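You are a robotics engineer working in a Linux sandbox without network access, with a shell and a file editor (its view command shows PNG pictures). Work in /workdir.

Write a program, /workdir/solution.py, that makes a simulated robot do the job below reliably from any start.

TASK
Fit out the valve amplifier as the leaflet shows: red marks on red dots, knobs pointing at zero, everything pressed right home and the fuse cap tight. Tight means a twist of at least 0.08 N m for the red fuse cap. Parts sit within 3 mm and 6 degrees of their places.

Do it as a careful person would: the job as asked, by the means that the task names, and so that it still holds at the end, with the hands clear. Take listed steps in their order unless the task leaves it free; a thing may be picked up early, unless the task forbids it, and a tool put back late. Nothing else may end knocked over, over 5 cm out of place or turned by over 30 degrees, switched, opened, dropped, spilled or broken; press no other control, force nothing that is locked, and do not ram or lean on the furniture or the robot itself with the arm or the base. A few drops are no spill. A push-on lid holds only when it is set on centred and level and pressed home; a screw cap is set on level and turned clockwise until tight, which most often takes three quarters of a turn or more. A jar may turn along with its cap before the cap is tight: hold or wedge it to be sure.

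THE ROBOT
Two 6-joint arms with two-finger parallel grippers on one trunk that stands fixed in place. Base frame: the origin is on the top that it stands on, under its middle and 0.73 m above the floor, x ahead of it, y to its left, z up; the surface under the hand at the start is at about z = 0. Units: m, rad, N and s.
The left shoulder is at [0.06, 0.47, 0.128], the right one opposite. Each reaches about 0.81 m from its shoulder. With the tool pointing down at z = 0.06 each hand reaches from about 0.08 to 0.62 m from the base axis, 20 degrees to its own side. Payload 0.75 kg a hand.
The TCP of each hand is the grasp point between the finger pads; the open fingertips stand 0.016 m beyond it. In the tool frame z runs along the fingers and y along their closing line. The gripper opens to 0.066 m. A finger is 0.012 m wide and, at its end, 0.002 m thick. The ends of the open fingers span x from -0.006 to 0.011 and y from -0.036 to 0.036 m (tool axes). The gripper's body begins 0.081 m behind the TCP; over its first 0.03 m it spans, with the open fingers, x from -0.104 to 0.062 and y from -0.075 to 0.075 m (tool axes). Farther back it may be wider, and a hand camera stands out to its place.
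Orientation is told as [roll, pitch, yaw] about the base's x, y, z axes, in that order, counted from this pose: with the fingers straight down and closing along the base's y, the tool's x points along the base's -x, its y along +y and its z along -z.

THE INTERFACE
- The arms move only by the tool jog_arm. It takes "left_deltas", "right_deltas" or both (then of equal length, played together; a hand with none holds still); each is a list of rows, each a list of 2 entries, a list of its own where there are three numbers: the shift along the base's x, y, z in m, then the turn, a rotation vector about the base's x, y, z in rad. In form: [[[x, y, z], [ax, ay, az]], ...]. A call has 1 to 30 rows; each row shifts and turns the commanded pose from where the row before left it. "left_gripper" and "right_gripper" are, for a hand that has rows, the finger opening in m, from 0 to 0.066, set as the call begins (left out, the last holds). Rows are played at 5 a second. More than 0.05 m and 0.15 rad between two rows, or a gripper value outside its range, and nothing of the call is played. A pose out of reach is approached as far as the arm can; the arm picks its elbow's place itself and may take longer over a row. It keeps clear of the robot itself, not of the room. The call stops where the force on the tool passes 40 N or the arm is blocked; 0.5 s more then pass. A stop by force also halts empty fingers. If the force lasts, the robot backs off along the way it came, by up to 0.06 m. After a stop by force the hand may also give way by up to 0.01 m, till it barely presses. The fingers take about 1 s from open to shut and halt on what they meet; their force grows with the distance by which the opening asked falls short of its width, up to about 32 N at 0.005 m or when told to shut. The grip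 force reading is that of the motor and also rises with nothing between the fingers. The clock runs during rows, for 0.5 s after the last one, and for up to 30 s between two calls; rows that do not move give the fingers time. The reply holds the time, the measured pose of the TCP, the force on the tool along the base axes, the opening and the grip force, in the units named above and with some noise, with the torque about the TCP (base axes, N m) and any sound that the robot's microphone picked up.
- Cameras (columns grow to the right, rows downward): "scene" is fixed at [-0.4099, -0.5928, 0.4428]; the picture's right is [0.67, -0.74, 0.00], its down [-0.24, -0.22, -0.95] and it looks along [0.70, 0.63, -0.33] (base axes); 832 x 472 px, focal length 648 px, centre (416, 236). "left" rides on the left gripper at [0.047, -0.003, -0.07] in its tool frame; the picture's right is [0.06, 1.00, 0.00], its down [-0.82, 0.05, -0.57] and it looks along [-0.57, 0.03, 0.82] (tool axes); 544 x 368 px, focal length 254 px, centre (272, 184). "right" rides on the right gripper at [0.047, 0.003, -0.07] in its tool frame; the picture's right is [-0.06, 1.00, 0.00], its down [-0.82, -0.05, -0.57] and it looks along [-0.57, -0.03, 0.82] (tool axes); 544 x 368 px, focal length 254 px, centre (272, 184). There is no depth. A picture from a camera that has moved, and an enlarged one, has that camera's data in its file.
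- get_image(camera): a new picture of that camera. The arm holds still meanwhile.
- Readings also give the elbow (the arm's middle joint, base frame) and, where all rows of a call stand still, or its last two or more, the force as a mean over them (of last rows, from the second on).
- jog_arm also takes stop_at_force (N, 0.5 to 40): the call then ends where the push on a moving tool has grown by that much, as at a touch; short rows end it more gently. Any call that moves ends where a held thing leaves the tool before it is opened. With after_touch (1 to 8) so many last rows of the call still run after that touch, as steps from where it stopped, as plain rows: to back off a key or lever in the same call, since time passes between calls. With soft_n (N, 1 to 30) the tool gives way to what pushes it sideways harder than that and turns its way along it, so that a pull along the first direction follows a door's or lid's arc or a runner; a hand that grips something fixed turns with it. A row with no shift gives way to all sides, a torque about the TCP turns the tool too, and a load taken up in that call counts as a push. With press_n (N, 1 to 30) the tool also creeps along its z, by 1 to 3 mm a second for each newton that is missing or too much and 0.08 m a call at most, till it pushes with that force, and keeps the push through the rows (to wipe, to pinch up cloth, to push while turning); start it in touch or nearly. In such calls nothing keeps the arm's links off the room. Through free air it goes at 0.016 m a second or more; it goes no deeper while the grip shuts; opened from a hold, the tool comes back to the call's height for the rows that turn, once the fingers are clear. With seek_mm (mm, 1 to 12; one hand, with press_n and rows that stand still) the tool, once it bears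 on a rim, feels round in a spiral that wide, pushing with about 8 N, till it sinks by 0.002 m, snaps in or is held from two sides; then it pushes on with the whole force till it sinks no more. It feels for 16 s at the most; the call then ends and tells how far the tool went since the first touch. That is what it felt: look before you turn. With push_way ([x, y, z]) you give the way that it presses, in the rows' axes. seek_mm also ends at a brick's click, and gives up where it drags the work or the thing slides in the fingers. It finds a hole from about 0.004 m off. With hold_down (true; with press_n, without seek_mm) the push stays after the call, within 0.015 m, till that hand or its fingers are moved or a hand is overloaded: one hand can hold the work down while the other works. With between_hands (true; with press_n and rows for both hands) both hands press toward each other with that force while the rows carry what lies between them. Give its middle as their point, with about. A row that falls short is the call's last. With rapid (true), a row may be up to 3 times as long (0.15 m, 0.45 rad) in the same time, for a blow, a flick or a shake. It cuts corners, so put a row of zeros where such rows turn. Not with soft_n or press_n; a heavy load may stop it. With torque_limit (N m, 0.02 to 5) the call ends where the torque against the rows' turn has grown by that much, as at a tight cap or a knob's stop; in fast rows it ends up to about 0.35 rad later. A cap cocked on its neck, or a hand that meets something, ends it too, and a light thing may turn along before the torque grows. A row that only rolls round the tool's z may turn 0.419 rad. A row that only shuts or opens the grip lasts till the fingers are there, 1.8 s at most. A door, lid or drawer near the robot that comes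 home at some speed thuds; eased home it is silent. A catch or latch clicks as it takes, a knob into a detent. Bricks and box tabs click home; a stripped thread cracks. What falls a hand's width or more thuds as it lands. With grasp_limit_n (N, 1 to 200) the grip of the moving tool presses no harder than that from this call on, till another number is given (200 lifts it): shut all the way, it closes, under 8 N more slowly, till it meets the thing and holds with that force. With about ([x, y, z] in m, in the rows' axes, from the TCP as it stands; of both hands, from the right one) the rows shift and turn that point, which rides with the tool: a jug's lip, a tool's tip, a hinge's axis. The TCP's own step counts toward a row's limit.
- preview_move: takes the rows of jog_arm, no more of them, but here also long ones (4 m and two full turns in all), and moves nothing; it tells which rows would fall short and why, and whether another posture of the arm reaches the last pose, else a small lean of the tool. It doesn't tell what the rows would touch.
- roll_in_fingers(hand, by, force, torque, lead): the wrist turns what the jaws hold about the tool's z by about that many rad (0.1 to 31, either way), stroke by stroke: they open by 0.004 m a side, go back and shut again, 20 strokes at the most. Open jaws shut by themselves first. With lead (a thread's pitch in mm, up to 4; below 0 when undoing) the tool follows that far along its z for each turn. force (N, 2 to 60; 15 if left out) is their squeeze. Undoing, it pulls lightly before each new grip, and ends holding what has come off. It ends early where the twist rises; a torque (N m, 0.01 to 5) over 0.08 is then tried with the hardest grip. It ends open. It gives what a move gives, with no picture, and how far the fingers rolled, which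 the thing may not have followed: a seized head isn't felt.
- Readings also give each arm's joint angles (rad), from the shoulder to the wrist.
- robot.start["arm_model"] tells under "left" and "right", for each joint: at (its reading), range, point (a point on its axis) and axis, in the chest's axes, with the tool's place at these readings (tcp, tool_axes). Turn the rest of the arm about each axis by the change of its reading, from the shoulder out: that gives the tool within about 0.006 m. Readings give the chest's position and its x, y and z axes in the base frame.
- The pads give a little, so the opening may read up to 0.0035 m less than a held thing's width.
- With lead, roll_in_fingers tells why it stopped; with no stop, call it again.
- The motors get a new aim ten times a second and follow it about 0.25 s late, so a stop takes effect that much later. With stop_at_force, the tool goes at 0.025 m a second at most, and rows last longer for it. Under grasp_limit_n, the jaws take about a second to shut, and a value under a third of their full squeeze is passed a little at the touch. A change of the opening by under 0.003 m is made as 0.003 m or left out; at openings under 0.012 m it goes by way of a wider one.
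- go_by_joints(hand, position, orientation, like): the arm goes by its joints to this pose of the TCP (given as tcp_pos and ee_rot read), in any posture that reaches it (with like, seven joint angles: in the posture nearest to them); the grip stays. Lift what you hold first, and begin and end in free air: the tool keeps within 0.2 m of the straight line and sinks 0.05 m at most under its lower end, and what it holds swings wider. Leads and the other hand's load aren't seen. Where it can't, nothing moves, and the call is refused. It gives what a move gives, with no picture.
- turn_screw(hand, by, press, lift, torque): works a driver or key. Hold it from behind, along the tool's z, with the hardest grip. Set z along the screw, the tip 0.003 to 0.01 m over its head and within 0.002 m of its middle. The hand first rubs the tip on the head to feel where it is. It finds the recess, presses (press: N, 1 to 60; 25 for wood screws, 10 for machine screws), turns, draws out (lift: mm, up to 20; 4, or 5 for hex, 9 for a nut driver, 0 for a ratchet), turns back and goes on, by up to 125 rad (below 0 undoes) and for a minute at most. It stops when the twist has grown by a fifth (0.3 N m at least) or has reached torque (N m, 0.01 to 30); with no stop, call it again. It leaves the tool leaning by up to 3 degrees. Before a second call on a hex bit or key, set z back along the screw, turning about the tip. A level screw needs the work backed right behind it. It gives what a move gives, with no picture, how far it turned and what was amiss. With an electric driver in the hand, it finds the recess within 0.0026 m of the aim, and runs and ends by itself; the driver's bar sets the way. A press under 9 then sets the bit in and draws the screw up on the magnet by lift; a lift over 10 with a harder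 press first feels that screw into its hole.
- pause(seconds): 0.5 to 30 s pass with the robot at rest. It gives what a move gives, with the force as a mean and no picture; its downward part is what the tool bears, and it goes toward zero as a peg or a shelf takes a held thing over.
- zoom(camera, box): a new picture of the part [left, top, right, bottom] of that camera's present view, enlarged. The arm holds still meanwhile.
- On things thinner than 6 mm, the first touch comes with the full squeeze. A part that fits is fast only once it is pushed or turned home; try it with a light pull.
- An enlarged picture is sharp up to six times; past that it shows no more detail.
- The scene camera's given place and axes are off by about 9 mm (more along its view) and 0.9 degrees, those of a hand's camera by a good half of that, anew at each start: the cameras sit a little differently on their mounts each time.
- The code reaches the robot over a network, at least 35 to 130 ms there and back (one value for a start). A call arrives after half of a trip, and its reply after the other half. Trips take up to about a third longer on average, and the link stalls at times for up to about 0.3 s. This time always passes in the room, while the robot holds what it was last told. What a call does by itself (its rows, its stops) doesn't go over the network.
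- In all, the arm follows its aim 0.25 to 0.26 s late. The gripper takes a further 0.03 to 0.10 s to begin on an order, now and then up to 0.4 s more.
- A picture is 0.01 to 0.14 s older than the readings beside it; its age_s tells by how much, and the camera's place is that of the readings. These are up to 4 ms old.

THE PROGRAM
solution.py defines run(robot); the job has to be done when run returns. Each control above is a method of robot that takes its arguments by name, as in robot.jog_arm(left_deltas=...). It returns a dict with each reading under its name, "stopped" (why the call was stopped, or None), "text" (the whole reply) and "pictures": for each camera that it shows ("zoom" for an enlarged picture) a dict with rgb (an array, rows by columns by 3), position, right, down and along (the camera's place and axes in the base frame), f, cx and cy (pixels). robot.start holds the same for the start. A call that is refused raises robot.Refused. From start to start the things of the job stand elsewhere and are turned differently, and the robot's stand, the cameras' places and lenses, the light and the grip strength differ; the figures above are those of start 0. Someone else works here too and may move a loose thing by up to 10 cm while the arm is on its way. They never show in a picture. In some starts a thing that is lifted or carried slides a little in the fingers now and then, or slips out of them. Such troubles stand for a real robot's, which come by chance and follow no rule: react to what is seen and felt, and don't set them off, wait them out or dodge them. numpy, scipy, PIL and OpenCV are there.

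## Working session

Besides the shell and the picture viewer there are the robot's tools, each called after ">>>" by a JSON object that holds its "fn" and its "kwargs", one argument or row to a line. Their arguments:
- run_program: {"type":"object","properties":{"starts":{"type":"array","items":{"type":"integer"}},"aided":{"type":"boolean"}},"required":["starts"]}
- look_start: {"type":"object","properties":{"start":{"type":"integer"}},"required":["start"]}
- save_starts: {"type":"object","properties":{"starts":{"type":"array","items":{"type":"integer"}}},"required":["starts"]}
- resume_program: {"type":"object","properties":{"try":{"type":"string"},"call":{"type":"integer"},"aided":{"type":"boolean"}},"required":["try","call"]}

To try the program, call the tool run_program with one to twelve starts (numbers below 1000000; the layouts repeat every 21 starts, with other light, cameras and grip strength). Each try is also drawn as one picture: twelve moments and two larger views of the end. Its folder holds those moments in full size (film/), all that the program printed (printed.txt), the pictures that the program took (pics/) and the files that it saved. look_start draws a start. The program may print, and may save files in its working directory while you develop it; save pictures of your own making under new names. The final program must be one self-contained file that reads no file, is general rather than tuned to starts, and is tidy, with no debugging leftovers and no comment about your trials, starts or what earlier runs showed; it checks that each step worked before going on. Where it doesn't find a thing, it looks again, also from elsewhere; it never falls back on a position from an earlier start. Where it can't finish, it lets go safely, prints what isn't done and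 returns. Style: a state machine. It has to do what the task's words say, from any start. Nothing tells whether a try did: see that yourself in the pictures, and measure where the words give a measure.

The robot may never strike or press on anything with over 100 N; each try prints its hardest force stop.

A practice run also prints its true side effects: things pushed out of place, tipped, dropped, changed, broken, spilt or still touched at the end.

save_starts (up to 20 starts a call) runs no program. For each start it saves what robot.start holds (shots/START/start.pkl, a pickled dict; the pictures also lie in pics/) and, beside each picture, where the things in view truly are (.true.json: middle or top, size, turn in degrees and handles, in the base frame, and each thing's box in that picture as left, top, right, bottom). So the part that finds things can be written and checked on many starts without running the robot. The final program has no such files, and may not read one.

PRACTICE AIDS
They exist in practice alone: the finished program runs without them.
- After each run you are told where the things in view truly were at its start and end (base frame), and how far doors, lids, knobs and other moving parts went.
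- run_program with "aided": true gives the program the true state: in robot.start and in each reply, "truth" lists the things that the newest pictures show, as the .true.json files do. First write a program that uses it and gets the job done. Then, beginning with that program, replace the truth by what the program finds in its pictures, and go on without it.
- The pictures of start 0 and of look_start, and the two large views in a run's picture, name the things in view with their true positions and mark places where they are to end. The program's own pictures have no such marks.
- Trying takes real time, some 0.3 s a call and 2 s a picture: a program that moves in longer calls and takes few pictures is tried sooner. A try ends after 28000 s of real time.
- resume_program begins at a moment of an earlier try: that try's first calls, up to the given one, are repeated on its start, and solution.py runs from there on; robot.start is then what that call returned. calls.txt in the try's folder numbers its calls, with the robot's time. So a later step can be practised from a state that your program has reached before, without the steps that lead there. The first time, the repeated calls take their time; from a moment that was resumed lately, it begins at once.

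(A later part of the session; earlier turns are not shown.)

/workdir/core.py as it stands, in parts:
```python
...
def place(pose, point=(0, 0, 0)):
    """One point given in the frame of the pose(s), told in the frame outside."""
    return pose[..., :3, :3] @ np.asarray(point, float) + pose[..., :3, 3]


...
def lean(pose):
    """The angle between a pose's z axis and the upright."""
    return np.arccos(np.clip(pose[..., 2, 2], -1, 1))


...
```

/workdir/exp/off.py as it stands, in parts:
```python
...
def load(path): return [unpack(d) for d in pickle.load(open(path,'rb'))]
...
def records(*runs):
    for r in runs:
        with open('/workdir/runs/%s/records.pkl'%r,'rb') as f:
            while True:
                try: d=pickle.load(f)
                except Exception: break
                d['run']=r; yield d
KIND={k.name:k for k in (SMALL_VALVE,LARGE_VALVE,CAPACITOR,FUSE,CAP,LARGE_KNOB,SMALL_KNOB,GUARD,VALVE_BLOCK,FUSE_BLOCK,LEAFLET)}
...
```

```bash
cd /workdir; cat src/84_inserting.py src/86_screwing.py src/90_job.py
```

```text
# ------------------------------------------------------------------------------------------------
# Fitting a part to the chassis. One hand holds it, and both cameras see it with the chassis.
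# ------------------------------------------------------------------------------------------------

HOVER = 4 * MM
RIM_FORCE = 12.0
# Where to aim each time that a part has stopped on the rim: a valve is turned, the rest step aside.
TWISTS = turn("z", DEG * np.array([0, 0, 3, -3, 6, -6]))
SIDESTEPS = shift(1.4 * MM * np.array([[0, 0, 0], [0, 0, 0], [1, 0, 0], [-1, 0, 0], [0, 1, 0], [0, -1, 0]]))


class Insertion:
    """The chassis pose here is the one that suits the holding arm, with what is left of its errors."""

    def __init__(self, cell, arm, home):
        self.cell, self.arm, self.home = cell, arm, home
        self.watcher, self.thing, self.kind = cell.other(arm), arm.held, arm.held.kind
        self.chassis = cell.chassis
        self.nudges = TWISTS if self.kind in PLUG_INS else SIDESTEPS
        self.snaps = cell.link.snaps
        self.tries = self.looks = self.presses = 0

    @property
    def snapped(self):
        return self.cell.link.snaps > self.snaps

    @property
    def down(self):
        return -self.chassis[:3, 2]

    @property
    def floor(self):
        """The height below which the part is hidden in the chassis."""
        return place(self.chassis @ self.home)[2] + (self.kind.depth if self.kind is FUSE else -MM)

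    @property
    def feet(self):
        """The part's lowest points in the tool's frame."""
        return moved(inverse(self.arm.grip.pose), self.kind.tips)

    @property
    def height(self):
        """How far the held part is above its home."""
        return (inverse(self.chassis @ self.home) @ self.arm.carried().pose)[2, 3]

    def tool_at(self, height):
        return self.chassis @ shift(UP * height) @ self.home @ self.nudges[self.tries] @ self.arm.grip.pose

    def miss(self, pose):
        """How far aside the tips are, for a pose in the frame of the home."""
        return length((moved(pose, self.kind.tips) - self.kind.tips)[:, :2]).max()

    # Looking

    def watch(self):
        """Brings the other camera to where it sees the part's place, clear of the holding hand's way."""
        cell, arm = self.cell, self.arm
        tools = np.array([self.tool_at(self.kind.depth), self.tool_at(0), self.tool_at(0) @ shift(-UP * STAND_OFF)])
        stops = [arm_solids(arm, joints) for joints in (*arm.reach(tools), arm.joints)]
        home = self.chassis @ self.home
        points = moved(home, self.kind.balls[:, :3] * [1, 1, 0] + UP * (self.kind.depth + HOVER))
        points = np.unique(points.round(3), axis=0)
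        joints, far, tilt, azimuth = vantages(self.watcher, place(home, UP * 0.02), [0.2, 0.25, 0.31, 0.38, 0.45],
                                              DEG * np.array([35, 45, 55, 65]), circle(24), circle(8))
        part = cell.sees(self.watcher, joints, points, self.thing, stops[0]).mean(1)
        marks = cell.sees(self.watcher, joints, moved(self.chassis, SPOT_PLACES[::2] + UP * 2 * MM), more=stops[0]).mean(1)
        front = np.cos(azimuth - heading(home) - np.pi / 2) * (self.kind in PLUG_INS)
        own_sight = unit(place(home) - place(tools[0], CAMERA_ON_TOOL))
        alike = np.maximum(pointing(azimuth, tilt, 0)[:, :3, 2] @ own_sight - 0.65, 0)
        costs = 3 * far + 1.5 * np.abs(tilt - 55 * DEG) + 5 * alike - 3 * part - 1.5 * marks - 0.3 * front
        cell.go_to_best(self.watcher, joints, costs + 0.05 * travel(self.watcher.joints, joints), sum(stops, []))

    def registered_view(self, arm):
        """A view of the part and its place, and the chassis as that camera sees it, or None."""
        near = SPOT_PLACES[np.argsort(length(SPOT_PLACES - place(self.home)))[:26]]
        points = np.vstack([moved(self.chassis, [*near, place(self.home)]), moved(self.thing.pose, self.kind.balls[:, :3])])
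        view = arm.look(points, 0.008)
        if arm is self.watcher:
            fingers = finger_corners(self.arm.tool, self.arm.opening)
            ranges = [length(corners[:4].mean(0) - place(view.pose)) for corners in fingers]
            view.blot([corners for corners, far in zip(fingers, ranges) if far < min(ranges) + 0.7 * self.arm.opening])
        bare = view.without([body for thing in {self.thing, *self.cell.fitted} for body in thing.bodies])
        chassis, seen = track_chassis(bare, self.chassis, CALIBRATED)
        trace("marks", count=len(seen), arm=arm)
        if len(seen) < 7:
            return view, None
        if self.kind in (FUSE, CAP):
            holder = chassis @ shift([*FUSE_HOLDER, PLATE])
            doubt = [2 * MM, 2 * MM, 0.5 * MM, 1e-4, 1e-4, 1e-4]
            fit = fit_outlines([bare], HOLDER_SHAPE.body, holder, holder, doubt, (3 * MM, 1.5 * MM))
            trace("holder", view=bare, fit=fit, thing=Thing(Kind("holder", HOLDER_SHAPE, [], [], ()), holder))
            if fit.score >= FAIR_FIT:
                chassis = fit.pose @ inverse(holder) @ chassis
        return view, chassis

    def look(self):
        """Finds the chassis anew. Returns the two views, and whether the holding hand's shows it."""
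        (own, own_chassis), (side, side_chassis) = map(self.registered_view, (self.arm, self.watcher))
        if own_chassis is None and side_chassis is None:
            raise Setback("the chassis is not where it was")
        self.chassis = side_chassis if own_chassis is None else own_chassis
        self.cell.set_chassis(self.chassis)
        if side_chassis is None:
            return [own], True
        return [own, side.taken_from(self.chassis @ inverse(side_chassis) @ side.pose)], own_chassis is not None

    def measure(self, widely=False):
        """Finds the held part and the chassis anew; returns the part's pose in the frame of its home."""
        if self.arm.has_lost_hold():
            raise Setback(f"the {self.kind.name} slipped out of the fingers")
        self.arm.carried()
        views, linked = self.look()
        turns = DEG * np.array([0, -7, 7] if widely and self.kind.shape.marks else [0])
        fit = fit_held(views if linked else views[:1], self.thing, self.arm.grip, WIDE_REACHES[not widely:], 1.0, self.floor, turns)
        if not linked:
            # The part itself links the two cameras: one sees it in the hand, the other over the chassis.
            beside = fit_outlines(views[1:], self.kind.shape.pieces, fit.pose, fit.pose,
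                                  [3 * MM, 3 * MM, 1.5 * MM, 0.006, 0.006, 0.01], WIDE_REACHES, self.floor)
            trace("beside", view=views[1], thing=self.thing, fit=beside)
            self.chassis = fit.pose @ inverse(beside.pose) @ self.chassis
            fit.score = min(fit.score, beside.score)
        error = inverse(self.chassis @ self.home) @ fit.pose
        trace("measure", views=views, thing=self.thing, fit=fit, error=error, arm=self.arm, chassis=self.chassis, linked=linked)
        if fit.score < 0.8 * GOOD_FIT:
            raise Setback(f"the {self.kind.name} does not show where the fingers should hold it")
        self.thing.pose = fit.pose
        self.arm.grip.pose = inverse(fit.pose) @ self.arm.tool
        return error

    def inspect(self):
        """The pose of the released part in the frame of its home, or None if it does not show there."""
        views, linked = self.look()
        home = self.chassis @ self.home
        views = views if linked else views[1:]
        doubt = [1.5 * MM, 1.5 * MM, 5 * MM, 0.02, 0.02, 0.1 if self.kind.shape.marks else 0.005]
        fit = max((fit_outlines(views, self.kind.shape.pieces, home, home, doubt, (3 * MM, 1.5 * MM, MM), self.floor,
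                                shift(UP * height) @ home) for height in np.arange(0, self.kind.depth, 4 * MM)),
                  key=lambda fit: fit.score)
        trace("inspect", views=views, thing=self.thing, fit=fit, error=inverse(home) @ fit.pose, chassis=self.chassis, linked=linked)
        return inverse(home) @ fit.pose if fit.score >= 0.8 * GOOD_FIT else None

    # Moving

    def arrive(self):
        """Brings the part high over its place, then down to where it is seen well."""
        cell, arm = self.cell, self.arm
        cell.park(self.watcher)
        low = self.kind.depth + self.kind.headroom
        hovers = np.array([self.tool_at(height) for height in np.linspace(low, max(low, 0.11), 9)])
        joints = arm.solve(hovers, 0.02)
        steady = np.cumprod(np.abs(np.diff(joints, axis=0)).max(1) < 0.25).sum()
        cell.go(arm, arm.reach(hovers[steady]))
        check_hold(arm)
        self.watch()
        self.look()
        arm.line(self.tool_at(low), 0.2)
        self.measure(widely=True)
        arm.line(self.tool_at(low - 5 * MM), 0.15)

    def align(self):
        """Brings the part's tips just over its place."""
        height = self.kind.depth + HOVER
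        for attempt in range(4):
            self.arm.line(self.tool_at(height), 0.12)
            self.arm.settle(self.tool_at(height), self.down, self.feet)
            error = inverse(self.nudges[self.tries]) @ self.measure(widely=attempt == 0)
            if self.miss(error) < MM and lean(error) < 1.5 * DEG and abs(heading(error)) < 1.5 * DEG:
                return
        if self.miss(error) > 2.2 * MM or lean(error) > 4 * DEG:
            raise Setback(f"the {self.kind.name} does not come to rest over its place")

    def push(self):
        """Pushes the part down, gently as long as it may be on the rim; returns whether it is past the rim."""
        def past_rim(left):
            return left + self.kind.stop < self.kind.depth - 2 * MM

        return past_rim(self.arm.push(self.down, self.height - self.kind.stop, self.feet.mean(0),
                                      lambda left: min(self.kind.push, np.inf if past_rim(left) else RIM_FORCE)))

    def press(self):
        """Pushes the part in, feeling for the way if it stops on the rim; returns whether it went in."""
        if not self.push() and not self.snapped and self.kind.stop < 0:
            self.arm.seek(self.down, 3)
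            if not self.snapped:
                self.push()
        deep = 0.75 * self.kind.depth
        if self.snapped or self.height > deep:
            return self.snapped
        error = self.measure(widely=True)
        return error[2, 3] < deep and self.miss(error) < 3 * MM and lean(error) < 10 * DEG

    def lift(self):
        """Draws the part up again for another try."""
        self.arm.back_off(-self.down, self.kind.depth + 3 * HOVER - self.height)
        self.tries = (self.tries + 1) % len(self.nudges)
        if self.tries == 0:
            raise Setback(f"the {self.kind.name} does not go into its place")
        check_hold(self.arm)
        self.measure(widely=True)

    def press_home(self, height):
        """Presses with the fingertips on the top of the released part, which stands that high."""
        cell, home, presses = self.cell, self.chassis @ self.home, presses_for(self.kind)
        costs = np.array([hold_costs(cell, arm, self.thing, home[None], presses, 0.02)[0] + (arm is self.watcher)
                          + 0.3 * travel(arm.joints, np.nan_to_num(arm.solve(home @ [press.pose for press in presses])))
                          for arm in cell.arms])
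        if not np.isfinite(costs.min()):
            raise Setback(f"no hand can press on the {self.kind.name}")
        which, index = np.unravel_index(cell.varied(costs).argmin(), costs.shape)
        arm, press = cell.arms[which], presses[index]
        cell.park(cell.other(arm))
        cell.go(arm, arm.reach(shift(UP * (height + 0.02)) @ home @ press.pose), press.gap)
        above = shift(UP * (height + HOVER)) @ home @ press.pose
        arm.line(above, 0.12)
        arm.settle(above, self.down, FINGERTIP)
        arm.push(self.down, height + HOVER + 5 * MM, FINGERTIP.mean(0), lambda _: MOST_FORCE)
        arm.back_off(UP)
        arm.set_gap(WIDE_OPEN)
        self.presses += 1
# ------------------------------------------------------------------------------------------------
# Screwing the fuse cap tight: strokes of the wrist, with the fingers upright round the cap
# ------------------------------------------------------------------------------------------------

TIGHT_TWIST = 0.08
CAP_PITCH = 1.5 * MM
CAP_GAP = 0.032
TWIST_ROW, TWIST_ROWS, SINK_PER_ROW = 0.12, 3, 0.1 * MM


def free_rolls(cell, arm, cap):
    """The least and the most roll that the tool can turn to from where it is."""
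    rolls = np.linspace(JOINT_LOW[5] + 0.08, JOINT_HIGH[5] - 0.08, 60) + arm.offsets[5]
    postures = np.column_stack([np.tile(arm.joints[:5], (len(rolls), 1)), rolls])
    blocked = rolls[arm_clearance(arm, postures, cell.furniture(cap), CAP_GAP) < MM]
    now = arm.joints[5]
    return (max(blocked[blocked < now] + 0.15, default=rolls[0]), min(blocked[blocked > now] - 0.15, default=rolls[-1]))


def read_twist(arm):
    """The twist against a clockwise turn, the wrist's friction included; the mean of some readings."""
    twists = [-arm.reading("moment") @ arm.tool[:3, 2]]
    for _ in range(2):
        arm.link.call("pause", seconds=0.5)
        twists.append(-arm.reading("moment") @ arm.tool[:3, 2])
    return np.mean(twists)


def stroke(arm, last_roll, easy):
    """Turns the gripped cap till the last roll or till it resists; returns the turn, and whether it did.

    easy collects the twists of the free turning. A cap that holds fast pushes the hand aside.
    """
    start, first_roll, rows, resists = place(arm.tool), arm.joints[5], 0, False
    axis = arm.aim_for(arm.joints, arm.lead)[:3, 2]
    while not resists and arm.joints[5] + TWIST_ROW * TWIST_ROWS < last_roll:
        reply = arm.jog([[(-UP * SINK_PER_ROW).tolist(), (axis * TWIST_ROW).tolist()]] * TWIST_ROWS)
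        rows += TWIST_ROWS
        twist, aside = read_twist(arm), length((place(arm.tool) - start)[:2])
        resists = bool(reply["stopped"]) or aside > 3 * MM or (len(easy) > 1 and twist > np.median(easy) + TIGHT_TWIST)
        trace("twist", roll=arm.joints[5] - first_roll, twist=twist, aside=aside / MM, sunk=(start - place(arm.tool))[2] / MM, resists=resists)
        if not resists:
            easy.append(twist)
    unpressed = max(rows * SINK_PER_ROW - (start - place(arm.tool))[2], 0)
    arm.jog([[(UP * unpressed).tolist(), STILL_ROW[1]]])
    return arm.joints[5] - first_roll, resists


def screw_tight(cell, arm, cap, chassis):
    """Screws on the cap that stands on its holder, till it resists at once under a new grip as well."""
    hold = CAP.holds[0]
    tools = chassis @ cap.home @ shift(UP * (hold.height + hold.back + 2) * MM) @ pointing(circle(24), 0, 0)
    joints = arm.solve(tools, -0.012)
    joints = joints[np.isfinite(joints[:, 0])]
    joints = joints[arm_clearance(arm, joints, cell.furniture(cap), CAP_GAP) > MM]
    if not len(joints):
        raise Setback(f"the {arm.name} arm cannot get at the fuse cap")
    posture = joints[np.abs(joints[:, 5] - arm.joints[5]).argmin()]
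    if length(place(arm.tool) - place(tools[0])) > 0.01:
        cell.go(arm, arm.reach(shift(UP * 0.04) @ tool_pose(arm.side, posture)), CAP_GAP)
        arm.line(tool_pose(arm.side, posture), 0.15)
    easy, resisted = [], False
    for _ in range(10):
        posture[5] = arm.joints[5]
        arm.follow([posture], 0.15, CAP_GAP)
        posture[5], last_roll = free_rolls(cell, arm, cap)
        arm.follow([posture])
        arm.settle(tool_pose(arm.side, posture), -UP)
        arm.set_gap(0.0)
        if abs(arm.opening - hold.width * MM) > 4 * MM:
            raise Setback("the fuse cap is not between the fingers")
        turned, resists = stroke(arm, last_roll, easy)
        arm.set_gap(CAP_GAP)
        if resisted and resists and turned < 2.5 * TWIST_ROW * TWIST_ROWS:
            return arm.back_off(UP)
        resisted = resists
    raise Setback("the fuse cap does not come tight")
# ------------------------------------------------------------------------------------------------
# The job as a state machine. Each state does one thing, checks it, and names the next state.
# ------------------------------------------------------------------------------------------------

SETBACKS_PER_STEP = 10
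SEATED = 1.5 * MM
# A picture that makes no sense can also fail in the arithmetic.
FAULTS = Setback, ValueError, IndexError, cv2.error


class State(Enum):
    CALIBRATE = auto()
    FIND_CHASSIS = auto()
    SURVEY = auto()
    CHOOSE = auto()
    LOCATE = auto()
    TAKE = auto()
    CARRY = auto()
    SET_DOWN = auto()
    ALIGN = auto()
    PRESS = auto()
    SCREW = auto()
    CHECK = auto()
    PRESS_HOME = auto()
    RECOVER = auto()
    FINISH = auto()
    END = auto()


class Job:
    """Setbacks and set-downs are counted for each step, fumbles since a part was last taken or chosen."""

    def __init__(self, robot):
        self.cell = Cell(robot)
        self.steps = list(STEPS)
        self.state = State.CALIBRATE
        self.calibrated = self.surveyed = False
        self.setbacks = self.set_downs = self.fumbles = 0
        self.thing = self.plan = self.insertion = self.error = None

    def run(self):
        while self.state is not State.END:
            trace("state", job=self)
            try:
                self.state = getattr(self, self.state.name.lower())()
            except FAULTS as setback:
                self.note(setback)
                self.state = State.RECOVER if self.setbacks <= SETBACKS_PER_STEP else State.FINISH

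    def note(self, setback):
        print(f"{self.state.name}: {setback}")
        trace("setback", setback=setback, job=self)
        self.setbacks += 1
        self.fumbles += 1
        self.cell.unrest = min(0.4 * self.setbacks, 1.6)
        self.surveyed &= not isinstance(setback, Missing)

    # Getting to know the cell

    def calibrate(self):
        self.cell.calibrate()
        self.calibrated = True
        return State.SURVEY

    def find_chassis(self):
        cell = self.cell
        arm = cell.other(cell.holder) if cell.holder else cell.nearest(place(cell.chassis))
        cell.park(cell.other(arm))
        cell.find_chassis(arm, CALIBRATED)
        return State.CHOOSE

    def survey(self):
        self.cell.survey()
        kinds = [thing.kind for thing in self.cell.things]
        wanted = [step.kind for step in STEPS] + [VALVE_BLOCK, FUSE_BLOCK, LEAFLET]
        lacking = [kind for kind in wanted if kinds.count(kind) < wanted.count(kind)]
        if lacking and self.setbacks < 2:
            raise Missing(lacking[0])
        self.surveyed, self.fumbles = True, 0
        return State.CHOOSE

    # Getting a part to its place

    def choose(self):
        cell = self.cell
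        if not self.steps:
            return State.FINISH
        if cell.holder:
            self.plan = Plan(cell, self.thing, self.steps[0])
            return State.CARRY if self.surveyed and self.fumbles < 3 else State.SET_DOWN
        if self.insertion and self.thing.home is not None:
            self.insertion.chassis = cell.chassis
            self.insertion.watch()
            return State.CHECK
        if self.fumbles >= 3 and self.thing in cell.loose(self.steps[0].kind):
            raise cell.refute(self.thing)
        if not self.surveyed:
            return State.SURVEY
        things = cell.loose(self.steps[0].kind)
        if not things:
            raise Missing(self.steps[0].kind)
        self.thing = things[cell.varied(np.array([0.2 * lean(thing.pose) for thing in things])).argmin()]
        return State.LOCATE

    def locate(self):
        cell, thing = self.cell, self.thing
        blocks = cell.loose(VALVE_BLOCK) if thing.kind in PLUG_INS and not upright(thing.pose) else []
        for target in [*blocks, thing]:
            arm = cell.nearest(target.middle)
            cell.park(cell.other(arm))
            view = locate(cell, arm, target)
        if thing.kind is not self.steps[0].kind:
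            return State.CHOOSE
        if thing.kind.shape.marks:
            find_mark(cell, arm, thing, view)
        if upright(thing.pose) and not thing.turn_known:
            raise Setback(f"the mark of the {thing.kind.name} does not show")
        return State.TAKE

    def take(self):
        self.plan = Plan(self.cell, self.thing, self.steps[0])
        arm, grip = self.plan.choose_grip()
        take(self.cell, arm, self.thing, grip)
        self.fumbles = 0
        return State.CARRY

    def carry(self):
        home = self.plan.choose_home(self.cell.holder)
        if home is None:
            return State.SET_DOWN
        self.insertion = Insertion(self.cell, self.cell.holder, home)
        self.insertion.arrive()
        return State.ALIGN

    def set_down(self):
        arm = self.cell.holder
        set_down(self.cell, arm, self.plan.choose_rest(arm, in_the_open=not self.surveyed))
        self.set_downs, self.fumbles = self.set_downs + 1, 0
        if self.set_downs > 3:
            raise Setback(f"the {self.thing.kind.name} has been set down again and again")
        return State.CHOOSE

    # Fitting it

    def align(self):
        self.insertion.align()
        return State.PRESS

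    def press(self):
        insertion, arm = self.insertion, self.insertion.arm
        if not insertion.press():
            insertion.lift()
            return State.ALIGN
        self.thing.home = insertion.home
        if self.thing.kind is CAP:
            arm.held = None
            arm.set_gap(CAP_GAP)
            return State.SCREW
        let_go(self.cell, arm)
        self.cell.set_chassis(self.cell.chassis)
        return State.CHECK

    def screw(self):
        insertion = self.insertion
        self.cell.park(insertion.watcher)
        screw_tight(self.cell, insertion.arm, self.thing, insertion.chassis)
        insertion.presses += 1
        insertion.watch()
        return State.CHECK

    def check(self):
        insertion, kind = self.insertion, self.thing.kind
        self.error = error = insertion.inspect()
        insertion.looks += 1
        if error is None and not insertion.snapped:
            if insertion.looks >= 3:
                self.insertion = None
                raise self.cell.refute(self.thing)
            raise Setback(f"the {kind.name} does not show in its place")
        if kind is CAP and not insertion.presses:
            return State.SCREW
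        seated = error is None or error[2, 3] < SEATED
        if insertion.presses < 2 and not (seated and (insertion.snapped or insertion.presses or kind is FUSE)):
            return State.SCREW if kind is CAP else State.PRESS_HOME
        if not seated and error[2, 3] > 2 * SEATED:
            print(f"Not done: the {kind.name} stands {error[2, 3] / MM:.0f} mm proud.")
        trace("done", job=self)
        self.steps.pop(0)
        self.thing = self.insertion = None
        self.setbacks = self.set_downs = self.fumbles = self.cell.unrest = 0
        return State.CHOOSE

    def press_home(self):
        self.insertion.press_home(max(self.error[2, 3], 0))
        self.insertion.watch()
        return State.CHECK

    # Setbacks, and the end

    def recover(self):
        """Frees both hands from what they touch, and forgets a part that has slipped out."""
        cell = self.cell
        for arm in cell.arms:
            if arm.has_lost_hold():
                cell.things.remove(arm.held)
                arm.held, self.surveyed = None, False
            if cell.room(arm) < 0.015:
                if not arm.held and arm.gap < MM:
                    arm.set_gap(arm.opening + 0.012)
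                arm.back_off(UP if arm.held else -arm.tool[:3, 2])
        return State.FIND_CHASSIS if self.calibrated else State.CALIBRATE

    def finish(self):
        cell = self.cell
        for action in [self.recover, self.put_away, *(partial(cell.park, arm) for arm in cell.arms)]:
            for _ in range(3):
                try:
                    action()
                    break
                except FAULTS as setback:
                    self.note(setback)
        print("Not done: " + ", ".join(step.kind.name for step in self.steps) if self.steps else "All parts are fitted.")
        return State.END

    def put_away(self):
        """Sets a part that is still held down wherever it can rest."""
        arm = self.cell.holder
        if arm:
            set_down(self.cell, arm, self.plan.choose_rest(arm, in_the_open=not self.surveyed))


def run(robot):
    Job(robot).run()
```

```bash
cd /workdir; cat exp/h2.py; cat exp/off.py | head -120; cat exp/p2.py; cat exp/ed.py; python3 -c "
import json;d=json.load(open('shots/7/pics/000_scene.true.json'));print(json.dumps(d)[:1500])"
```

```text
import sys,os; sys.path[:0]=['/workdir','/workdir/exp']
os.environ.setdefault('OMP_NUM_THREADS','1'); os.environ.setdefault('OPENBLAS_NUM_THREADS','1')
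import core
from core import *
from dev import *
import copyreg, traceback, resource, builtins
cv2.setNumThreads(1)
NAMES={'small valve':SMALL_VALVE,'large valve':LARGE_VALVE,'blue can capacitor':CAPACITOR,'red fuse cap':CAP,'large cream knob':LARGE_KNOB,'small cream knob':SMALL_KNOB,'valve guard':GUARD,'beech valve block':VALVE_BLOCK,'beech fuse block':FUSE_BLOCK,'ceramic fuse':FUSE,'leaflet':LEAFLET}
TRUE={k.name:n for n,k in NAMES.items()}
COL={'dark':(0,255,0),'bright':(0,200,255),'red':(255,255,0),'blue':(255,255,0),'wood':(0,80,255),'cream':(255,0,255),'any':(255,0,255)}
class T: n=0; robot=None; f=None; base=0; job=None; seen={}; marks=[]; handled=None
KINDS={k.name:k for k in NAMES.values()}
def kind_named(n): return KINDS[n]
copyreg.pickle(Kind,lambda k:(kind_named,(k.name,)))
def link_from(r,snaps): l=Link.__new__(Link); l.snaps=snaps; l.readings=r; return l
copyreg.pickle(Link,lambda l:(link_from,(slim(l.readings),l.snaps)))
def ncall(): return len(T.robot.calls)+T.base
def now(): return '[%d|%.0f]'%(ncall(),T.robot.t)
def n6(pose): x=numbers(pose); return np.r_[x[:3]*1000,np.degrees(x[3:])].round(1)
def shot(v,tag,things=(),label='',chassis=None,floor=-1):
    im=np.ascontiguousarray((255*(v.rgb/255)**0.75*(0.75+0.25*v.free[...,None])).astype(np.uint8))
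    def dot(p,c,r=0.7): cv2.circle(im,(int(p[0]*16),int(p[1]*16)),int(r*16),c,-1,cv2.LINE_AA,4)
    for pieces,pose in things:
        L=outline(v,pieces,pose,2*MM if len(things)==1 else 5*MM,floor=floor)
        for p,o in zip(L.pixels,L.owners): dot(p,COL[pieces[o].look])
    if chassis is not None:
        for p in v.project(moved(chassis,SPOT_PLACES)):
            if abs(p).max()<2000: dot(p,(255,128,0))
    T.n+=1; cv2.putText(im,'%d %s %s'%(T.n,tag,label),(3,14),0,0.5,(255,255,0),1,cv2.LINE_AA)
    os.makedirs('t',exist_ok=True); cv2.imwrite('t/%03d.jpg'%T.n,im[...,::-1],[1,88]); return T.n
def keep(**k):
    if T.f is None: T.f=open('records.pkl','wb')
    pickle.dump(dict(k,call=ncall(),truth=dict(T.robot.truth)),T.f); T.f.flush()
def true_rel(kind,home):
    """true pose of the part against its home: mm x y z, yaw, tilt"""
    tr=T.robot.truth
    if TRUE[kind.name] not in tr or 'amplifier chassis' not in tr: return ''
    c=tr['amplifier chassis'][0]; C=on_table(*c['centre'][:2],np.radians(c['yaw'])); want=place(home,kind.shape.middle)
    t=min(tr[TRUE[kind.name]],key=lambda t:length(place(inverse(C),t['centre'])-want))
    return 'TRUE %s yaw %.0f tilt %.0f'%(((place(inverse(C),t['centre'])-want)*1000).round(0),np.degrees(wrapped(np.radians(t['yaw']-c['yaw']))),t['tilt'])
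def hook(name,k,r):
    if name in('jog_arm',) and (r.get('stopped') or r.get('heard')): P(now(),'!!',r.get('stopped') or '',r.get('heard') or '')
    j=T.job; busy=TRUE[j.thing.kind.name] if j and j.thing else None
    if j and j.cell.holder: T.handled=busy
    if name not in('start','get_image','zoom'): return
    for n,ts in T.robot.fresh.items():
        if 'key' in n: continue
        old=T.seen.setdefault(n,[]); used=set()
        dist=lambda t,o: length(np.subtract(t['centre'],o['centre']))+0.0008*abs(np.degrees(wrapped(np.radians(t['yaw']-o['yaw']))))
        for t in sorted(ts,key=lambda t:min([dist(t,o) for o in old]+[9])):
            d=[dist(t,o)+9*(i in used) for i,o in enumerate(old)]
            if len(old)<(2 if n=='small valve' else 1) and (not d or min(d)>0.02): used.add(len(old)); old.append(t); continue
            i=int(np.argmin(d)); used.add(i); mine=n==T.handled
            if d[i]>0.0035 and not mine: P(now(),'MOVED',n,old[i]['centre'],old[i]['yaw'],old[i]['tilt'],'->',t['centre'],t['yaw'],t['tilt'])
            if d[i]>0.0035 or mine: old[i]=t
        if n==T.handled and not j.cell.holder and not j.insertion and j.state is State.LOCATE: T.handled=None
def trace(tag,**k):
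    if 'fit' in k:
        f,th=k['fit'],k['thing']; views=k.get('views') or [k['view']]
        pieces=th.kind.shape.pieces if len(f.support)==len(th.kind.shape.pieces) else th.kind.shape.body
        ns=[shot(v,tag,[(pieces,f.pose)],'%s %.2f'%(th.kind.name,f.score),chassis=k.get('chassis')) for v in views]
        arm=k.get('arm')
        keep(tag=tag,n=ns,views=[pack(v) for v in views],kind=th.kind.name,prior=th.pose,pose=f.pose,score=f.score,grip=arm and arm.grip and vars(arm.grip).copy(),chassis=k.get('chassis'))
        extra=''
        if 'error' in k:
            extra=' marks %s ERR %s %s'%(T.marks[-2:],n6(k['error']@shift(UP*th.kind.shape.corners[:,2].min()*(tag=='measure'))),true_rel(th.kind,T.job.insertion.home))
        if tag=='mark': i=len(th.kind.shape.body); extra=' mark %.2f %.0f'%(f.support[i],f.amount[i]*1000)
        if tag=='swung': extra=' (stayed %.2f)'%k['stayed']
        if tag=='held': extra=' (slid %.2f kept %.2f)'%T.slid
        P(now(),tag,ns,th.kind.name,'%.2f'%f.score,'d',n6(inverse(th.pose)@f.pose),extra)
    elif tag=='seek':
        a=k['arm']
        if k['before']: T.tool=a.tool
        else: P(now(),'SEEK moved',((place(a.tool)-place(T.tool))*1000).round(1),np.degrees(rotation_vector(a.tool@inverse(T.tool))).round(1))
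    elif tag=='slid': T.slid=(k['score'],k['kept'])
    elif tag=='marks': T.marks=T.marks[-1:]+[k['count']]
    elif tag=='push':
        a=k['arm']; P('   push F%.0f left %.1f'%(k['force'],k['left']*1000),(k['miss']*1000).round(1),a.reading('wrist_force'),k['reply']['stopped'] or '',k['reply'].get('heard') or '')
    elif tag=='grip':
        g=k['grip']; z=g.pose[:3,2]; P(now(),'grip',k['arm'].name,'cost %.2f h%.0f w%.0f tilt %.0f eye'%(k['cost'],g.height*1000,g.width*1000,np.degrees(np.arccos(-z[2]))),(place(g.pose@k['arm'].mount)*1000).round())
    elif tag=='closed':
        a=k['arm']; P(now(),'closed %.1f gap %.0f F %.1f miss'%(a.opening*1000,k['gap']*1000,a.reading('finger_force')),n6(inverse(k['target'])@a.tool))
    elif tag=='above rest':
        a=k['arm']; P(now(),tag,n6(inverse(k['rest'])@a.carried().pose))
    elif tag=='state':
        j=k['job']; os.makedirs('cp',exist_ok=True); pickle.dump(j,open('cp/%d.pkl'%ncall(),'wb')); P(now(),'==',j.state.name,j.steps[0].kind.name if j.steps else '','cpu %.0f'%time.process_time())
    elif tag=='setback':
        e=k['setback']; tb=traceback.extract_tb(e.__traceback__)
        P(now(),'SETBACK',k['job'].state.name,type(e).__name__,e,'|',' '.join('%s:%d'%(f.name,f.lineno) for f in tb[1:]))
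    elif tag=='done':
        j=k['job']; P(now(),'DONE',j.thing.kind.name,'legs',j.set_downs+1,'snapped',j.insertion.snapped,'presses',j.insertion.presses,'tries',j.insertion.tries,true_rel(j.thing.kind,j.thing.home))
    elif tag=='chassis':
        c=T.robot.truth.get('amplifier chassis'); P(now(),tag,k['arm'].name,k['count'],None if k['chassis'] is None else n6(k['chassis']),c and (c[0]['centre'],c[0]['yaw']))
    elif tag=='identify': P('   identify',[q.name for q in k['kinds']],np.sort(k['scores'],1)[:,::-1][:,:4].round(2).tolist())
    elif tag=='survey':
        c=k['cell']; ns=[shot(v,tag,[(t.kind.shape.body,t.pose) for t in c.things]) for v in k['views']]
        keep(tag=tag,n=ns,views=[pack(v) for v in k['views']],chassis=c.chassis,things=[(t.kind.name,t.pose,t.home) for t in c.things]); o=[]
        for th in c.things:
            tr=[np.array(t['centre']) for t in T.seen.get(TRUE[th.kind.name],[])]
            if th.home is None: o.append('%s %s'%(th.kind.name,'%.0f'%(min(length(th.middle-x) for x in tr)*1000) if tr else (th.middle*1000).round()))
        P(now(),tag,ns[0],ns[-1],'; '.join(o),'clutter',len(c.clutter))
    else: P(now(),tag,' '.join('%s=%s'%(a,round(float(b),3) if isinstance(b,(float,np.floating)) else b) for a,b in k.items()))
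core.trace=trace
core.print=lambda *a: P(now(),'PRINT',*a) if a[0].startswith(('Not','All')) else None
def finish(robot):
    robot.get_image(camera='scene')
    a=T.job.cell.arms
    for arm in a: arm.look()
    P(now(),'END cpu %.0f rss %.0f'%(time.process_time(),resource.getrusage(0).ru_maxrss/1024))
    for s in STEPS: P('   FINAL',s.kind.name,true_rel(s.kind,s.home))
@guarded
def full(robot):
    T.robot=robot; robot.hook=hook; hook('start',{},robot.start); T.job=Job(robot); T.job.run(); finish(robot)
def resumed(run,call,prepare=None):
    @guarded
    def go(robot):
        T.robot=robot; T.base=call; robot.hook=hook
        T.job=j=pickle.load(open('/workdir/runs/%s/cp/%d.pkl'%(run,call),'rb')); j.cell.link.robot=robot
        if prepare: prepare(j)
        j.run(); finish(robot)
    return go
def custom(run,call,f):
    @guarded
    def go(robot):
        T.robot=robot; T.base=call; robot.hook=hook
        T.job=j=pickle.load(open('/workdir/runs/%s/cp/%d.pkl'%(run,call),'rb')); j.cell.link.robot=robot
        f(j)
    return go
def start_number(): return int(os.getcwd().split('start')[-1].split('_')[0])
def part(steps_for):
    @guarded
    def go(robot):
        T.robot=robot; robot.hook=hook; hook('start',{},robot.start); T.job=Job(robot); T.job.steps=steps_for(start_number()); T.job.run(); finish(robot)
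    return go
import sys; sys.path[:0]=['/workdir','/workdir/exp']
from core import *
import pickle, time, json, glob
from PIL import Image
np.set_printoptions(precision=2,suppress=True,linewidth=200)
class FakeRobot:
    def __init__(s,start): s.start=start
def arms_for(start):
    link=Link(FakeRobot(start)); return link,{n:Arm(link,n) for n in SIDES}
def save(name,im): Image.fromarray(np.clip(im,0,255).astype(np.uint8)).save('/workdir/v/'+name)
def sheet(name,ims,cols,scale=1.0):
    ims=[cv2.resize(np.clip(i,0,255).astype(np.uint8),None,fx=scale,fy=scale,interpolation=cv2.INTER_AREA if scale<1 else cv2.INTER_CUBIC) for i in ims]
    h=max(i.shape[0] for i in ims); w=max(i.shape[1] for i in ims); rows=-(-len(ims)//cols)
    o=np.zeros((rows*h,cols*w,3),np.uint8)
    for k,i in enumerate(ims): o[k//cols*h:k//cols*h+i.shape[0],k%cols*w:k%cols*w+i.shape[1]]=i
    save(name,o)
def dots(im,px,col=(255,0,255),r=1):
    for p in np.reshape(px,(-1,2)):
        if np.abs(p).max()<5000: cv2.circle(im,(int(p[0]*16),int(p[1]*16)),int(r*16),col,-1 if r<=1.5 else 1,cv2.LINE_AA,4)
def text(im,t,y=14,col=(255,255,0)): cv2.putText(im,str(t),(3,y),cv2.FONT_HERSHEY_SIMPLEX,0.5,col,1,cv2.LINE_AA)
def u8(v): return np.ascontiguousarray(np.clip(v.rgb,0,255).astype(np.uint8))
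class _A:
    def __init__(s,n): s.name=n; s.side=SIDES[n]
def unpack(d):
    v=View.__new__(View); v.__dict__.update(d); v.rgb=d['rgb'].astype(np.float32); v.arm=_A(d['name']); v.smoothed={}; v.inner=cv2.erode(v.free,np.ones((7,7),np.uint8),borderValue=0); return v
def load(path): return [unpack(d) for d in pickle.load(open(path,'rb'))]
def rect(v,T,xr,yr,ppm=6,gamma=0.7,gridstep=5):
    """plane z=0 of pose T, mm ranges; x right, y up"""
    xs=np.arange(xr[0]*ppm,xr[1]*ppm)/ppm; ys=np.arange(yr[1]*ppm,yr[0]*ppm,-1)/ppm
    im=sample(v.rgb,v.project(moved(T,plane(xs*MM,ys*MM,0.0))),cv2.INTER_CUBIC)
    im=np.ascontiguousarray(np.clip(255*(np.clip(im,0,255)/255)**gamma*1.1,0,255).astype(np.uint8)); o=im.copy()
    for x in range(-300,300,gridstep):
        if xr[0]<x<xr[1]:
            c=int((x-xr[0])*ppm); cv2.line(o,(c,0),(c,im.shape[0]),(0,255,255) if x%(2*gridstep)==0 else (0,120,160),1)
            if x%(2*gridstep)==0: cv2.putText(im,str(x),(c+1,10),0,0.35,(255,255,0),1,cv2.LINE_AA); cv2.putText(o,str(x),(c+1,10),0,0.35,(255,255,0),1,cv2.LINE_AA)
        if yr[0]<x<yr[1]:
            c=int((yr[1]-x)*ppm); cv2.line(o,(0,c),(im.shape[1],c),(0,255,255) if x%(2*gridstep)==0 else (0,120,160),1)
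            if x%(2*gridstep)==0: cv2.putText(im,str(x),(1,c-1),0,0.35,(255,255,0),1,cv2.LINE_AA); cv2.putText(o,str(x),(1,c-1),0,0.35,(255,255,0),1,cv2.LINE_AA)
    return cv2.addWeighted(im,0.7,o,0.3,0)

COL={'dark':(0,255,0),'bright':(0,200,255),'red':(255,255,0),'blue':(255,255,0),'wood':(0,80,255),'cream':(255,0,255),'any':(255,0,255)}
def overlay(v,pieces,pose,floor=-1,im=None,gamma=0.75):
    if im is None: im=np.ascontiguousarray((255*(v.rgb/255)**gamma).astype(np.uint8))
    L=outline(v,pieces,pose,1.5*MM,floor=floor)
    for p,o in zip(L.pixels,L.owners): dots(im,p,COL[pieces[o].look],0.7)
    return im
def records(*runs):
    for r in runs:
        with open('/workdir/runs/%s/records.pkl'%r,'rb') as f:
            while True:
                try: d=pickle.load(f)
                except Exception: break
                d['run']=r; yield d
KIND={k.name:k for k in (SMALL_VALVE,LARGE_VALVE,CAPACITOR,FUSE,CAP,LARGE_KNOB,SMALL_KNOB,GUARD,VALVE_BLOCK,FUSE_BLOCK,LEAFLET)}
def n6(pose): x=numbers(pose); return np.r_[x[:3]*1000,np.degrees(x[3:])].round(1)
def crop(v,im,pts,pad=0.25,size=360):
    p=v.project(pts); lo,hi=p.min(0),p.max(0); c=(lo+hi)/2; h=(hi-lo).max()*(0.5+pad); s=size/(2*h)
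    M=np.float32([[s,0,size/2-s*c[0]],[0,s,size/2-s*c[1]]]); return cv2.warpAffine(im,M,(size,size),flags=cv2.INTER_CUBIC),M
def closeup(v,shape,pose,floor=-1,size=360,label='',pieces=None,gamma=0.7):
    im,M=crop(v,(255*(v.rgb/255)**gamma).astype(np.uint8),moved(pose,shape.corners),0.12,size); pieces=pieces or shape.pieces
    L=outline(v,pieces,pose,2.0*MM,floor=floor)
    for p,o in zip(L.pixels@M[:,:2].T+M[:,2],L.owners): dots(im,p,COL[pieces[o].look],0.9)
    text(im,label); return im
from p1 import *
ims=[]
for a in sys.argv[1:]:
    run,call=a.split(':'); j=load(run,int(call)); cell=j.cell; th=j.thing; print(run,j.state,th.kind.name,(th.middle*1000).round(),np.degrees(lean(th.pose)).round()); ims.append(topmap(cell))
    G=grips_for(th); print(' grips',len(G),sorted({(round(g.height*1000),round(np.degrees(np.arccos(-g.pose[2,2])))) for g in G}))
    for arm in cell.arms:
        at=th.pose@np.array([g.pose for g in G]); J=arm.solve(np.array([at,shift(UP*STAND_OFF)@at,at@shift(-UP*STAND_OFF)]),0.03); ok=np.ptp(J,axis=0).max(-1)<0.9
        print(' ',arm.name,'reach',ok.sum(),'takeable',np.isfinite(hold_costs(cell,arm,th,th.pose[None],G,STAND_OFF)).sum())
        for i in np.flatnonzero(ok)[::max(1,ok.sum()//8)]:
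            g=G[i]; named=[('table',[TABLE])]+[(t.kind.name,t.solids) for t in cell.things if t is not th]+[('chassis',[s.at(cell.chassis) for s in CHASSIS_SOLIDS]),('clutter',cell.clutter),('body',ROBOT_BODY),('limits',WORK_LIMITS)]
            r=[(round(arm_clearance(arm,J[:,i],s,g.gap).min()*1000,1),n) for n,s in named]
            print('    h%.0f tilt %.0f'%(g.height*1000,np.degrees(np.arccos(-g.pose[2,2]))),[(float(a),b) for a,b in sorted(r)[:2]])
sheet('a.png',ims,2,0.7)
def sub(f,a,b,cnt=1):
    f='/workdir/'+(f if '/' in f else 'src/'+f); s=open(f).read(); assert a in s,(f,a); open(f,'w').write(s.replace(a,b,cnt))
def between(f,a,b,new):
    f='/workdir/'+(f if '/' in f else 'src/'+f); s=open(f).read(); i=s.index(a); j=s.index(b,i) if b else len(s); open(f,'w').write(s[:i]+new+s[j:])
{"time_s": 0.0, "things": [{"name": "amplifier chassis", "centre": [0.327, -0.001, 0.048], "size": [0.304, 0.154, 0.095], "yaw": -89.0, "tilt": 0, "foot_top_z": [0.0, 0.095], "box": [371, 258, 502, 353]}, {"name": "ceramic fuse", "centre": [0.133, -0.151, 0.021], "size": [0.006, 0.006, 0.032], "yaw": -60.0, "tilt": 0, "foot_top_z": [0.005, 0.037], "box": [366, 350, 370, 362]}, {"name": "small valve", "centre": [0.324, 0.374, 0.015], "size": [0.031, 0.031, 0.089], "yaw": 3.0, "tilt": 93, "foot_top_z": [-0.007, 0.038], "box": [360, 235, 380, 251]}, {"name": "small valve", "centre": [0.27, 0.218, 0.05], "size": [0.031, 0.031, 0.089], "yaw": -119.0, "tilt": 0, "foot_top_z": [0.005, 0.094], "box": [364, 238, 377, 270]}, {"name": "large valve", "centre": [0.43, 0.278, 0.018], "size": [0.039, 0.039, 0.107], "yaw": 165.0, "tilt": 86, "foot_top_z": [-0.009, 0.044], "box": [418, 240, 436, 259]}, {"name": "blue can capacitor", "centre": [0.085, 0.281, 0.017], "size": [0.034, 0.034, 0.078], "yaw":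 -107.0, "tilt": 90, "foot_top_z": [0.0, 0.034], "box": [268, 265, 304, 280]}, {"name": "large cream knob", "centre": [0.146, 0.211, 0.01], "size": [0.035, 0.035, 0.019], "yaw": 60.0, "tilt": 0, "foot_top_z": [0.0, 0.019], "box": [313, 276, 328, 290]}, {"name": "small cream knob", "centre": [0.129, 0.053, 0.01], "size": [0.025, 0.025, 0.019], "yaw": -44.0, "tilt": 0, "foot_top_z": [0.0, 0.019], "box": [327, 308, 339, 322]}, {"name": "valve guard", "centre": [0.368, -0.276, 0.032], "size": [0.162
```

```bash
cd /workdir; grep -n "tilt" exp/harness.py | head; cat exp/p1.py; cat > exp/lay.py <<'E'
from off import *
def truth(n):
    out={}
    for cam in ('scene','left','right'):
        for t in json.load(open('/workdir/shots/%d/pics/000_%s.true.json'%(n,cam)))['things']:
            L=out.setdefault(t['name'],[])
            if not any(o['centre']==t['centre'] for o in L): L.append(t)
    return out
if __name__=='__main__':
    for n in range(21):
        tr=truth(n); print(n,' | '.join('%s %d,%d y%d t%d'%(''.join(w[0] for w in k.split()),t['centre'][0]*1000,t['centre'][1]*1000,t['yaw'],t['tilt']) for k,L in tr.items() for t in L if t['tilt']>20 and 'key' not in k and 'leaf' not in k), len([1 for k,L in tr.items() for t in L if 'key' not in k]))
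    print(truth(7).keys())
    for d in records('027_start28'):
        if d['tag']=='survey':
            for name,pose,home in d['things']:
                if lean(pose)>0.5: print(name,(place(pose,KIND[name].shape.middle)*1000).round(),'z heading',np.degrees(np.arctan2(pose[1,2],pose[0,2])).round(),'x',pose[:3,0])
            break
E
cd exp; python3 lay.py
```

```text
39:        g=k['grip']; z=g.pose[:3,2]; P(now(),'grip',k['arm'].name,'cost %.2f h%.0f w%.0f tilt %.0f eye'%(k['cost'],g.height*1000,g.width*1000,np.degrees(np.arccos(-z[2]))),(place(g.pose@k['arm'].mount)*1000).round())
50:            k=NAMES[t['name']]; st=k.stances[t['tilt']>45]
import sys; sys.path[:0]=['/workdir','/workdir/exp']
import h2
from h2 import *
from off import sheet
core.trace=lambda *a,**k:None
def topmap(cell,extra=()):
    im=np.full((700,1100,3),60,np.uint8)
    def px(p): return np.c_[550-p[:,1]*1000,680-p[:,0]*1000].astype(np.int32)
    for ss,col in [(cell.clutter,(255,80,80)),([s.at(cell.chassis) for s in CHASSIS_SOLIDS],(0,200,200)),(ROBOT_BODY[:1]+ROBOT_BODY[2:],(150,150,150)),([s for t in cell.things for s in t.solids],(0,255,0))]:
        for s in ss: cv2.polylines(im,[cv2.convexHull(px(s.corners))],True,(255,0,255) if ss is cell.clutter and s.half[2]>0.1 else col,1)
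    for t in cell.things: cv2.putText(im,t.kind.name,tuple(px(t.middle[None])[0].tolist()),0,0.4,(255,255,0),1,cv2.LINE_AA)
    return im
def load(run,call):
    import os
    c=max(int(f[:-4]) for f in os.listdir('/workdir/runs/%s/cp'%run) if int(f[:-4])<=call); return pickle.load(open('/workdir/runs/%s/cp/%d.pkl'%(run,c),'rb'))
if __name__=='__main__':
    ims=[]
    for run,call in [('025_start25',577),('025_start23',702),('025_start22',308),('025_start26',1020)]:
        j=load(run,call); cell=j.cell; th=j.thing; print(run,j.state,th.kind.name,th.middle,np.degrees(lean(th.pose)),cell.holder and cell.holder.name); ims.append(topmap(cell))
        pl=Plan(cell,th,j.steps[0]); print(' rests',len(pl.rests),'finite',np.isfinite(pl.costs_from_rests()).sum() if len(pl.rests) else 0)
        for arm in cell.arms:
            if cell.holder and arm is not cell.holder: continue
            grips=[arm.grip] if cell.holder else grips_for(th)
            if not cell.holder:
                first=hold_costs(cell,arm,th,th.pose[None],grips,STAND_OFF)[0]; ok=np.isfinite(first)
                print(' ',arm.name,len(grips),'takeable',ok.sum(),[(round(np.degrees(np.arccos(-g.pose[2,2]))),round(g.pose[2,0],1)) for g,o in zip(grips,ok) if o][:30])
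                grips=[g for g,o in zip(grips,ok) if o]
            else: print(' grip',n6(arm.grip.pose),np.degrees(np.arccos(-arm.grip.pose[2,2])))
            if grips:
                print('  home',np.isfinite(fitting_costs(cell,arm,th,j.steps[0],grips)).sum(),'rests',np.isfinite(hold_costs(cell,arm,th,pl.rests,grips,STAND_OFF)).sum())
    sheet('a.png',ims,2,0.8)
0 sv 262,395 y-65 t91 | sv 200,278 y-8 t91 | bcc 470,301 y-174 t90 | vg 380,-244 y57 t90 12
1 sv 374,458 y133 t93 | sv 177,303 y7 t91 | bcc 259,253 y-123 t90 | vg 470,-245 y2 t90 13
2 sv 396,388 y37 t93 | sv 100,224 y-143 t91 | lv 401,251 y-30 t86 | bcc 126,342 y-9 t90 12
3 sv 163,281 y-21 t91 | sv 219,139 y9 t91 | bcc 433,294 y26 t90 | vg 340,-283 y-70 t90 12
4 sv 167,332 y-45 t91 | lv 407,259 y132 t86 | bcc 34,187 y95 t90 | vg 383,-273 y-135 t90 13
5 bcc 188,268 y68 t90 | vg 498,-187 y-179 t90 9
6 sv 255,263 y8 t93 | bcc 470,246 y19 t90 | vg 455,-263 y112 t90 11
7 sv 324,374 y3 t93 | lv 430,278 y165 t86 | bcc 85,281 y-107 t90 | vg 368,-276 y-92 t90 12
8 sv 389,411 y-177 t93 | sv 206,275 y147 t93 | lv 390,274 y168 t86 | bcc 53,193 y38 t90 | vg 445,-304 y-7 t90 12
9 sv 269,352 y-79 t91 | bcc 426,285 y170 t90 | vg 386,-279 y91 t90 13
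10 bcc 537,355 y67 t90 | vg 554,-223 y-2 t90 13
11 sv 112,283 y132 t93 | lv 416,218 y109 t86 | bcc 379,340 y48 t90 | vg 376,-271 y135 t90 12
12 lv 482,257 y-4 t86 | bcc 137,49 y131 t90 | vg 497,-279 y142 t90 12
13 sv 180,363 y-24 t91 | bcc 445,116 y-22 t90 | vg 396,-254 y114 t90 11
14 sv 111,287 y-175 t91 | lv 406,228 y101 t86 | bcc 293,134 y136 t90 | vg 398,-275 y127 t90 12
15 sv 171,263 y-83 t93 | sv 244,254 y-166 t93 | lv 474,257 y-3 t86 | bcc 439,378 y-91 t90 | vg 232,-325 y-18 t90 13
16 sv 149,250 y5 t91 | sv 214,202 y-176 t93 | bcc 376,391 y-59 t90 | vg 459,-259 y60 t90 12
17 sv 385,405 y122 t91 | lv 406,265 y176 t86 | bcc 109,317 y160 t90 | vg 373,-283 y-85 t90 12
18 sv 135,244 y123 t91 | lv 407,245 y-24 t86 | bcc 406,78 y14 t90 | vg 368,-278 y71 t90 12
19 sv 166,326 y-96 t91 | lv 442,244 y84 t86 | bcc 440,45 y-51 t90 | vg 386,-245 y-98 t90 12
20 sv 215,295 y131 t91 | lv 325,158 y-109 t86 | bcc 132,306 y120 t90 | vg 324,-228 y-96 t90 13
dict_keys(['amplifier chassis', 'ceramic fuse', 'small valve', 'large valve', 'blue can capacitor', 'large cream knob', 'small cream knob', 'valve guard', 'beech valve block', 'beech fuse block', 'leaflet', 'green dotted key'])
guard [ 372. -273.   31.] z heading 178.0 x [-0.03 -1.    0.  ]
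capacitor [ 85. 283.  15.] z heading 158.0 x [-0.38 -0.92 -0.  ]
small valve [325. 377.  15.] z heading 94.0 x [-1.   -0.06 -0.  ]
large valve [431. 281.  18.] z heading -86.0 x [1.   0.06 0.  ]
```

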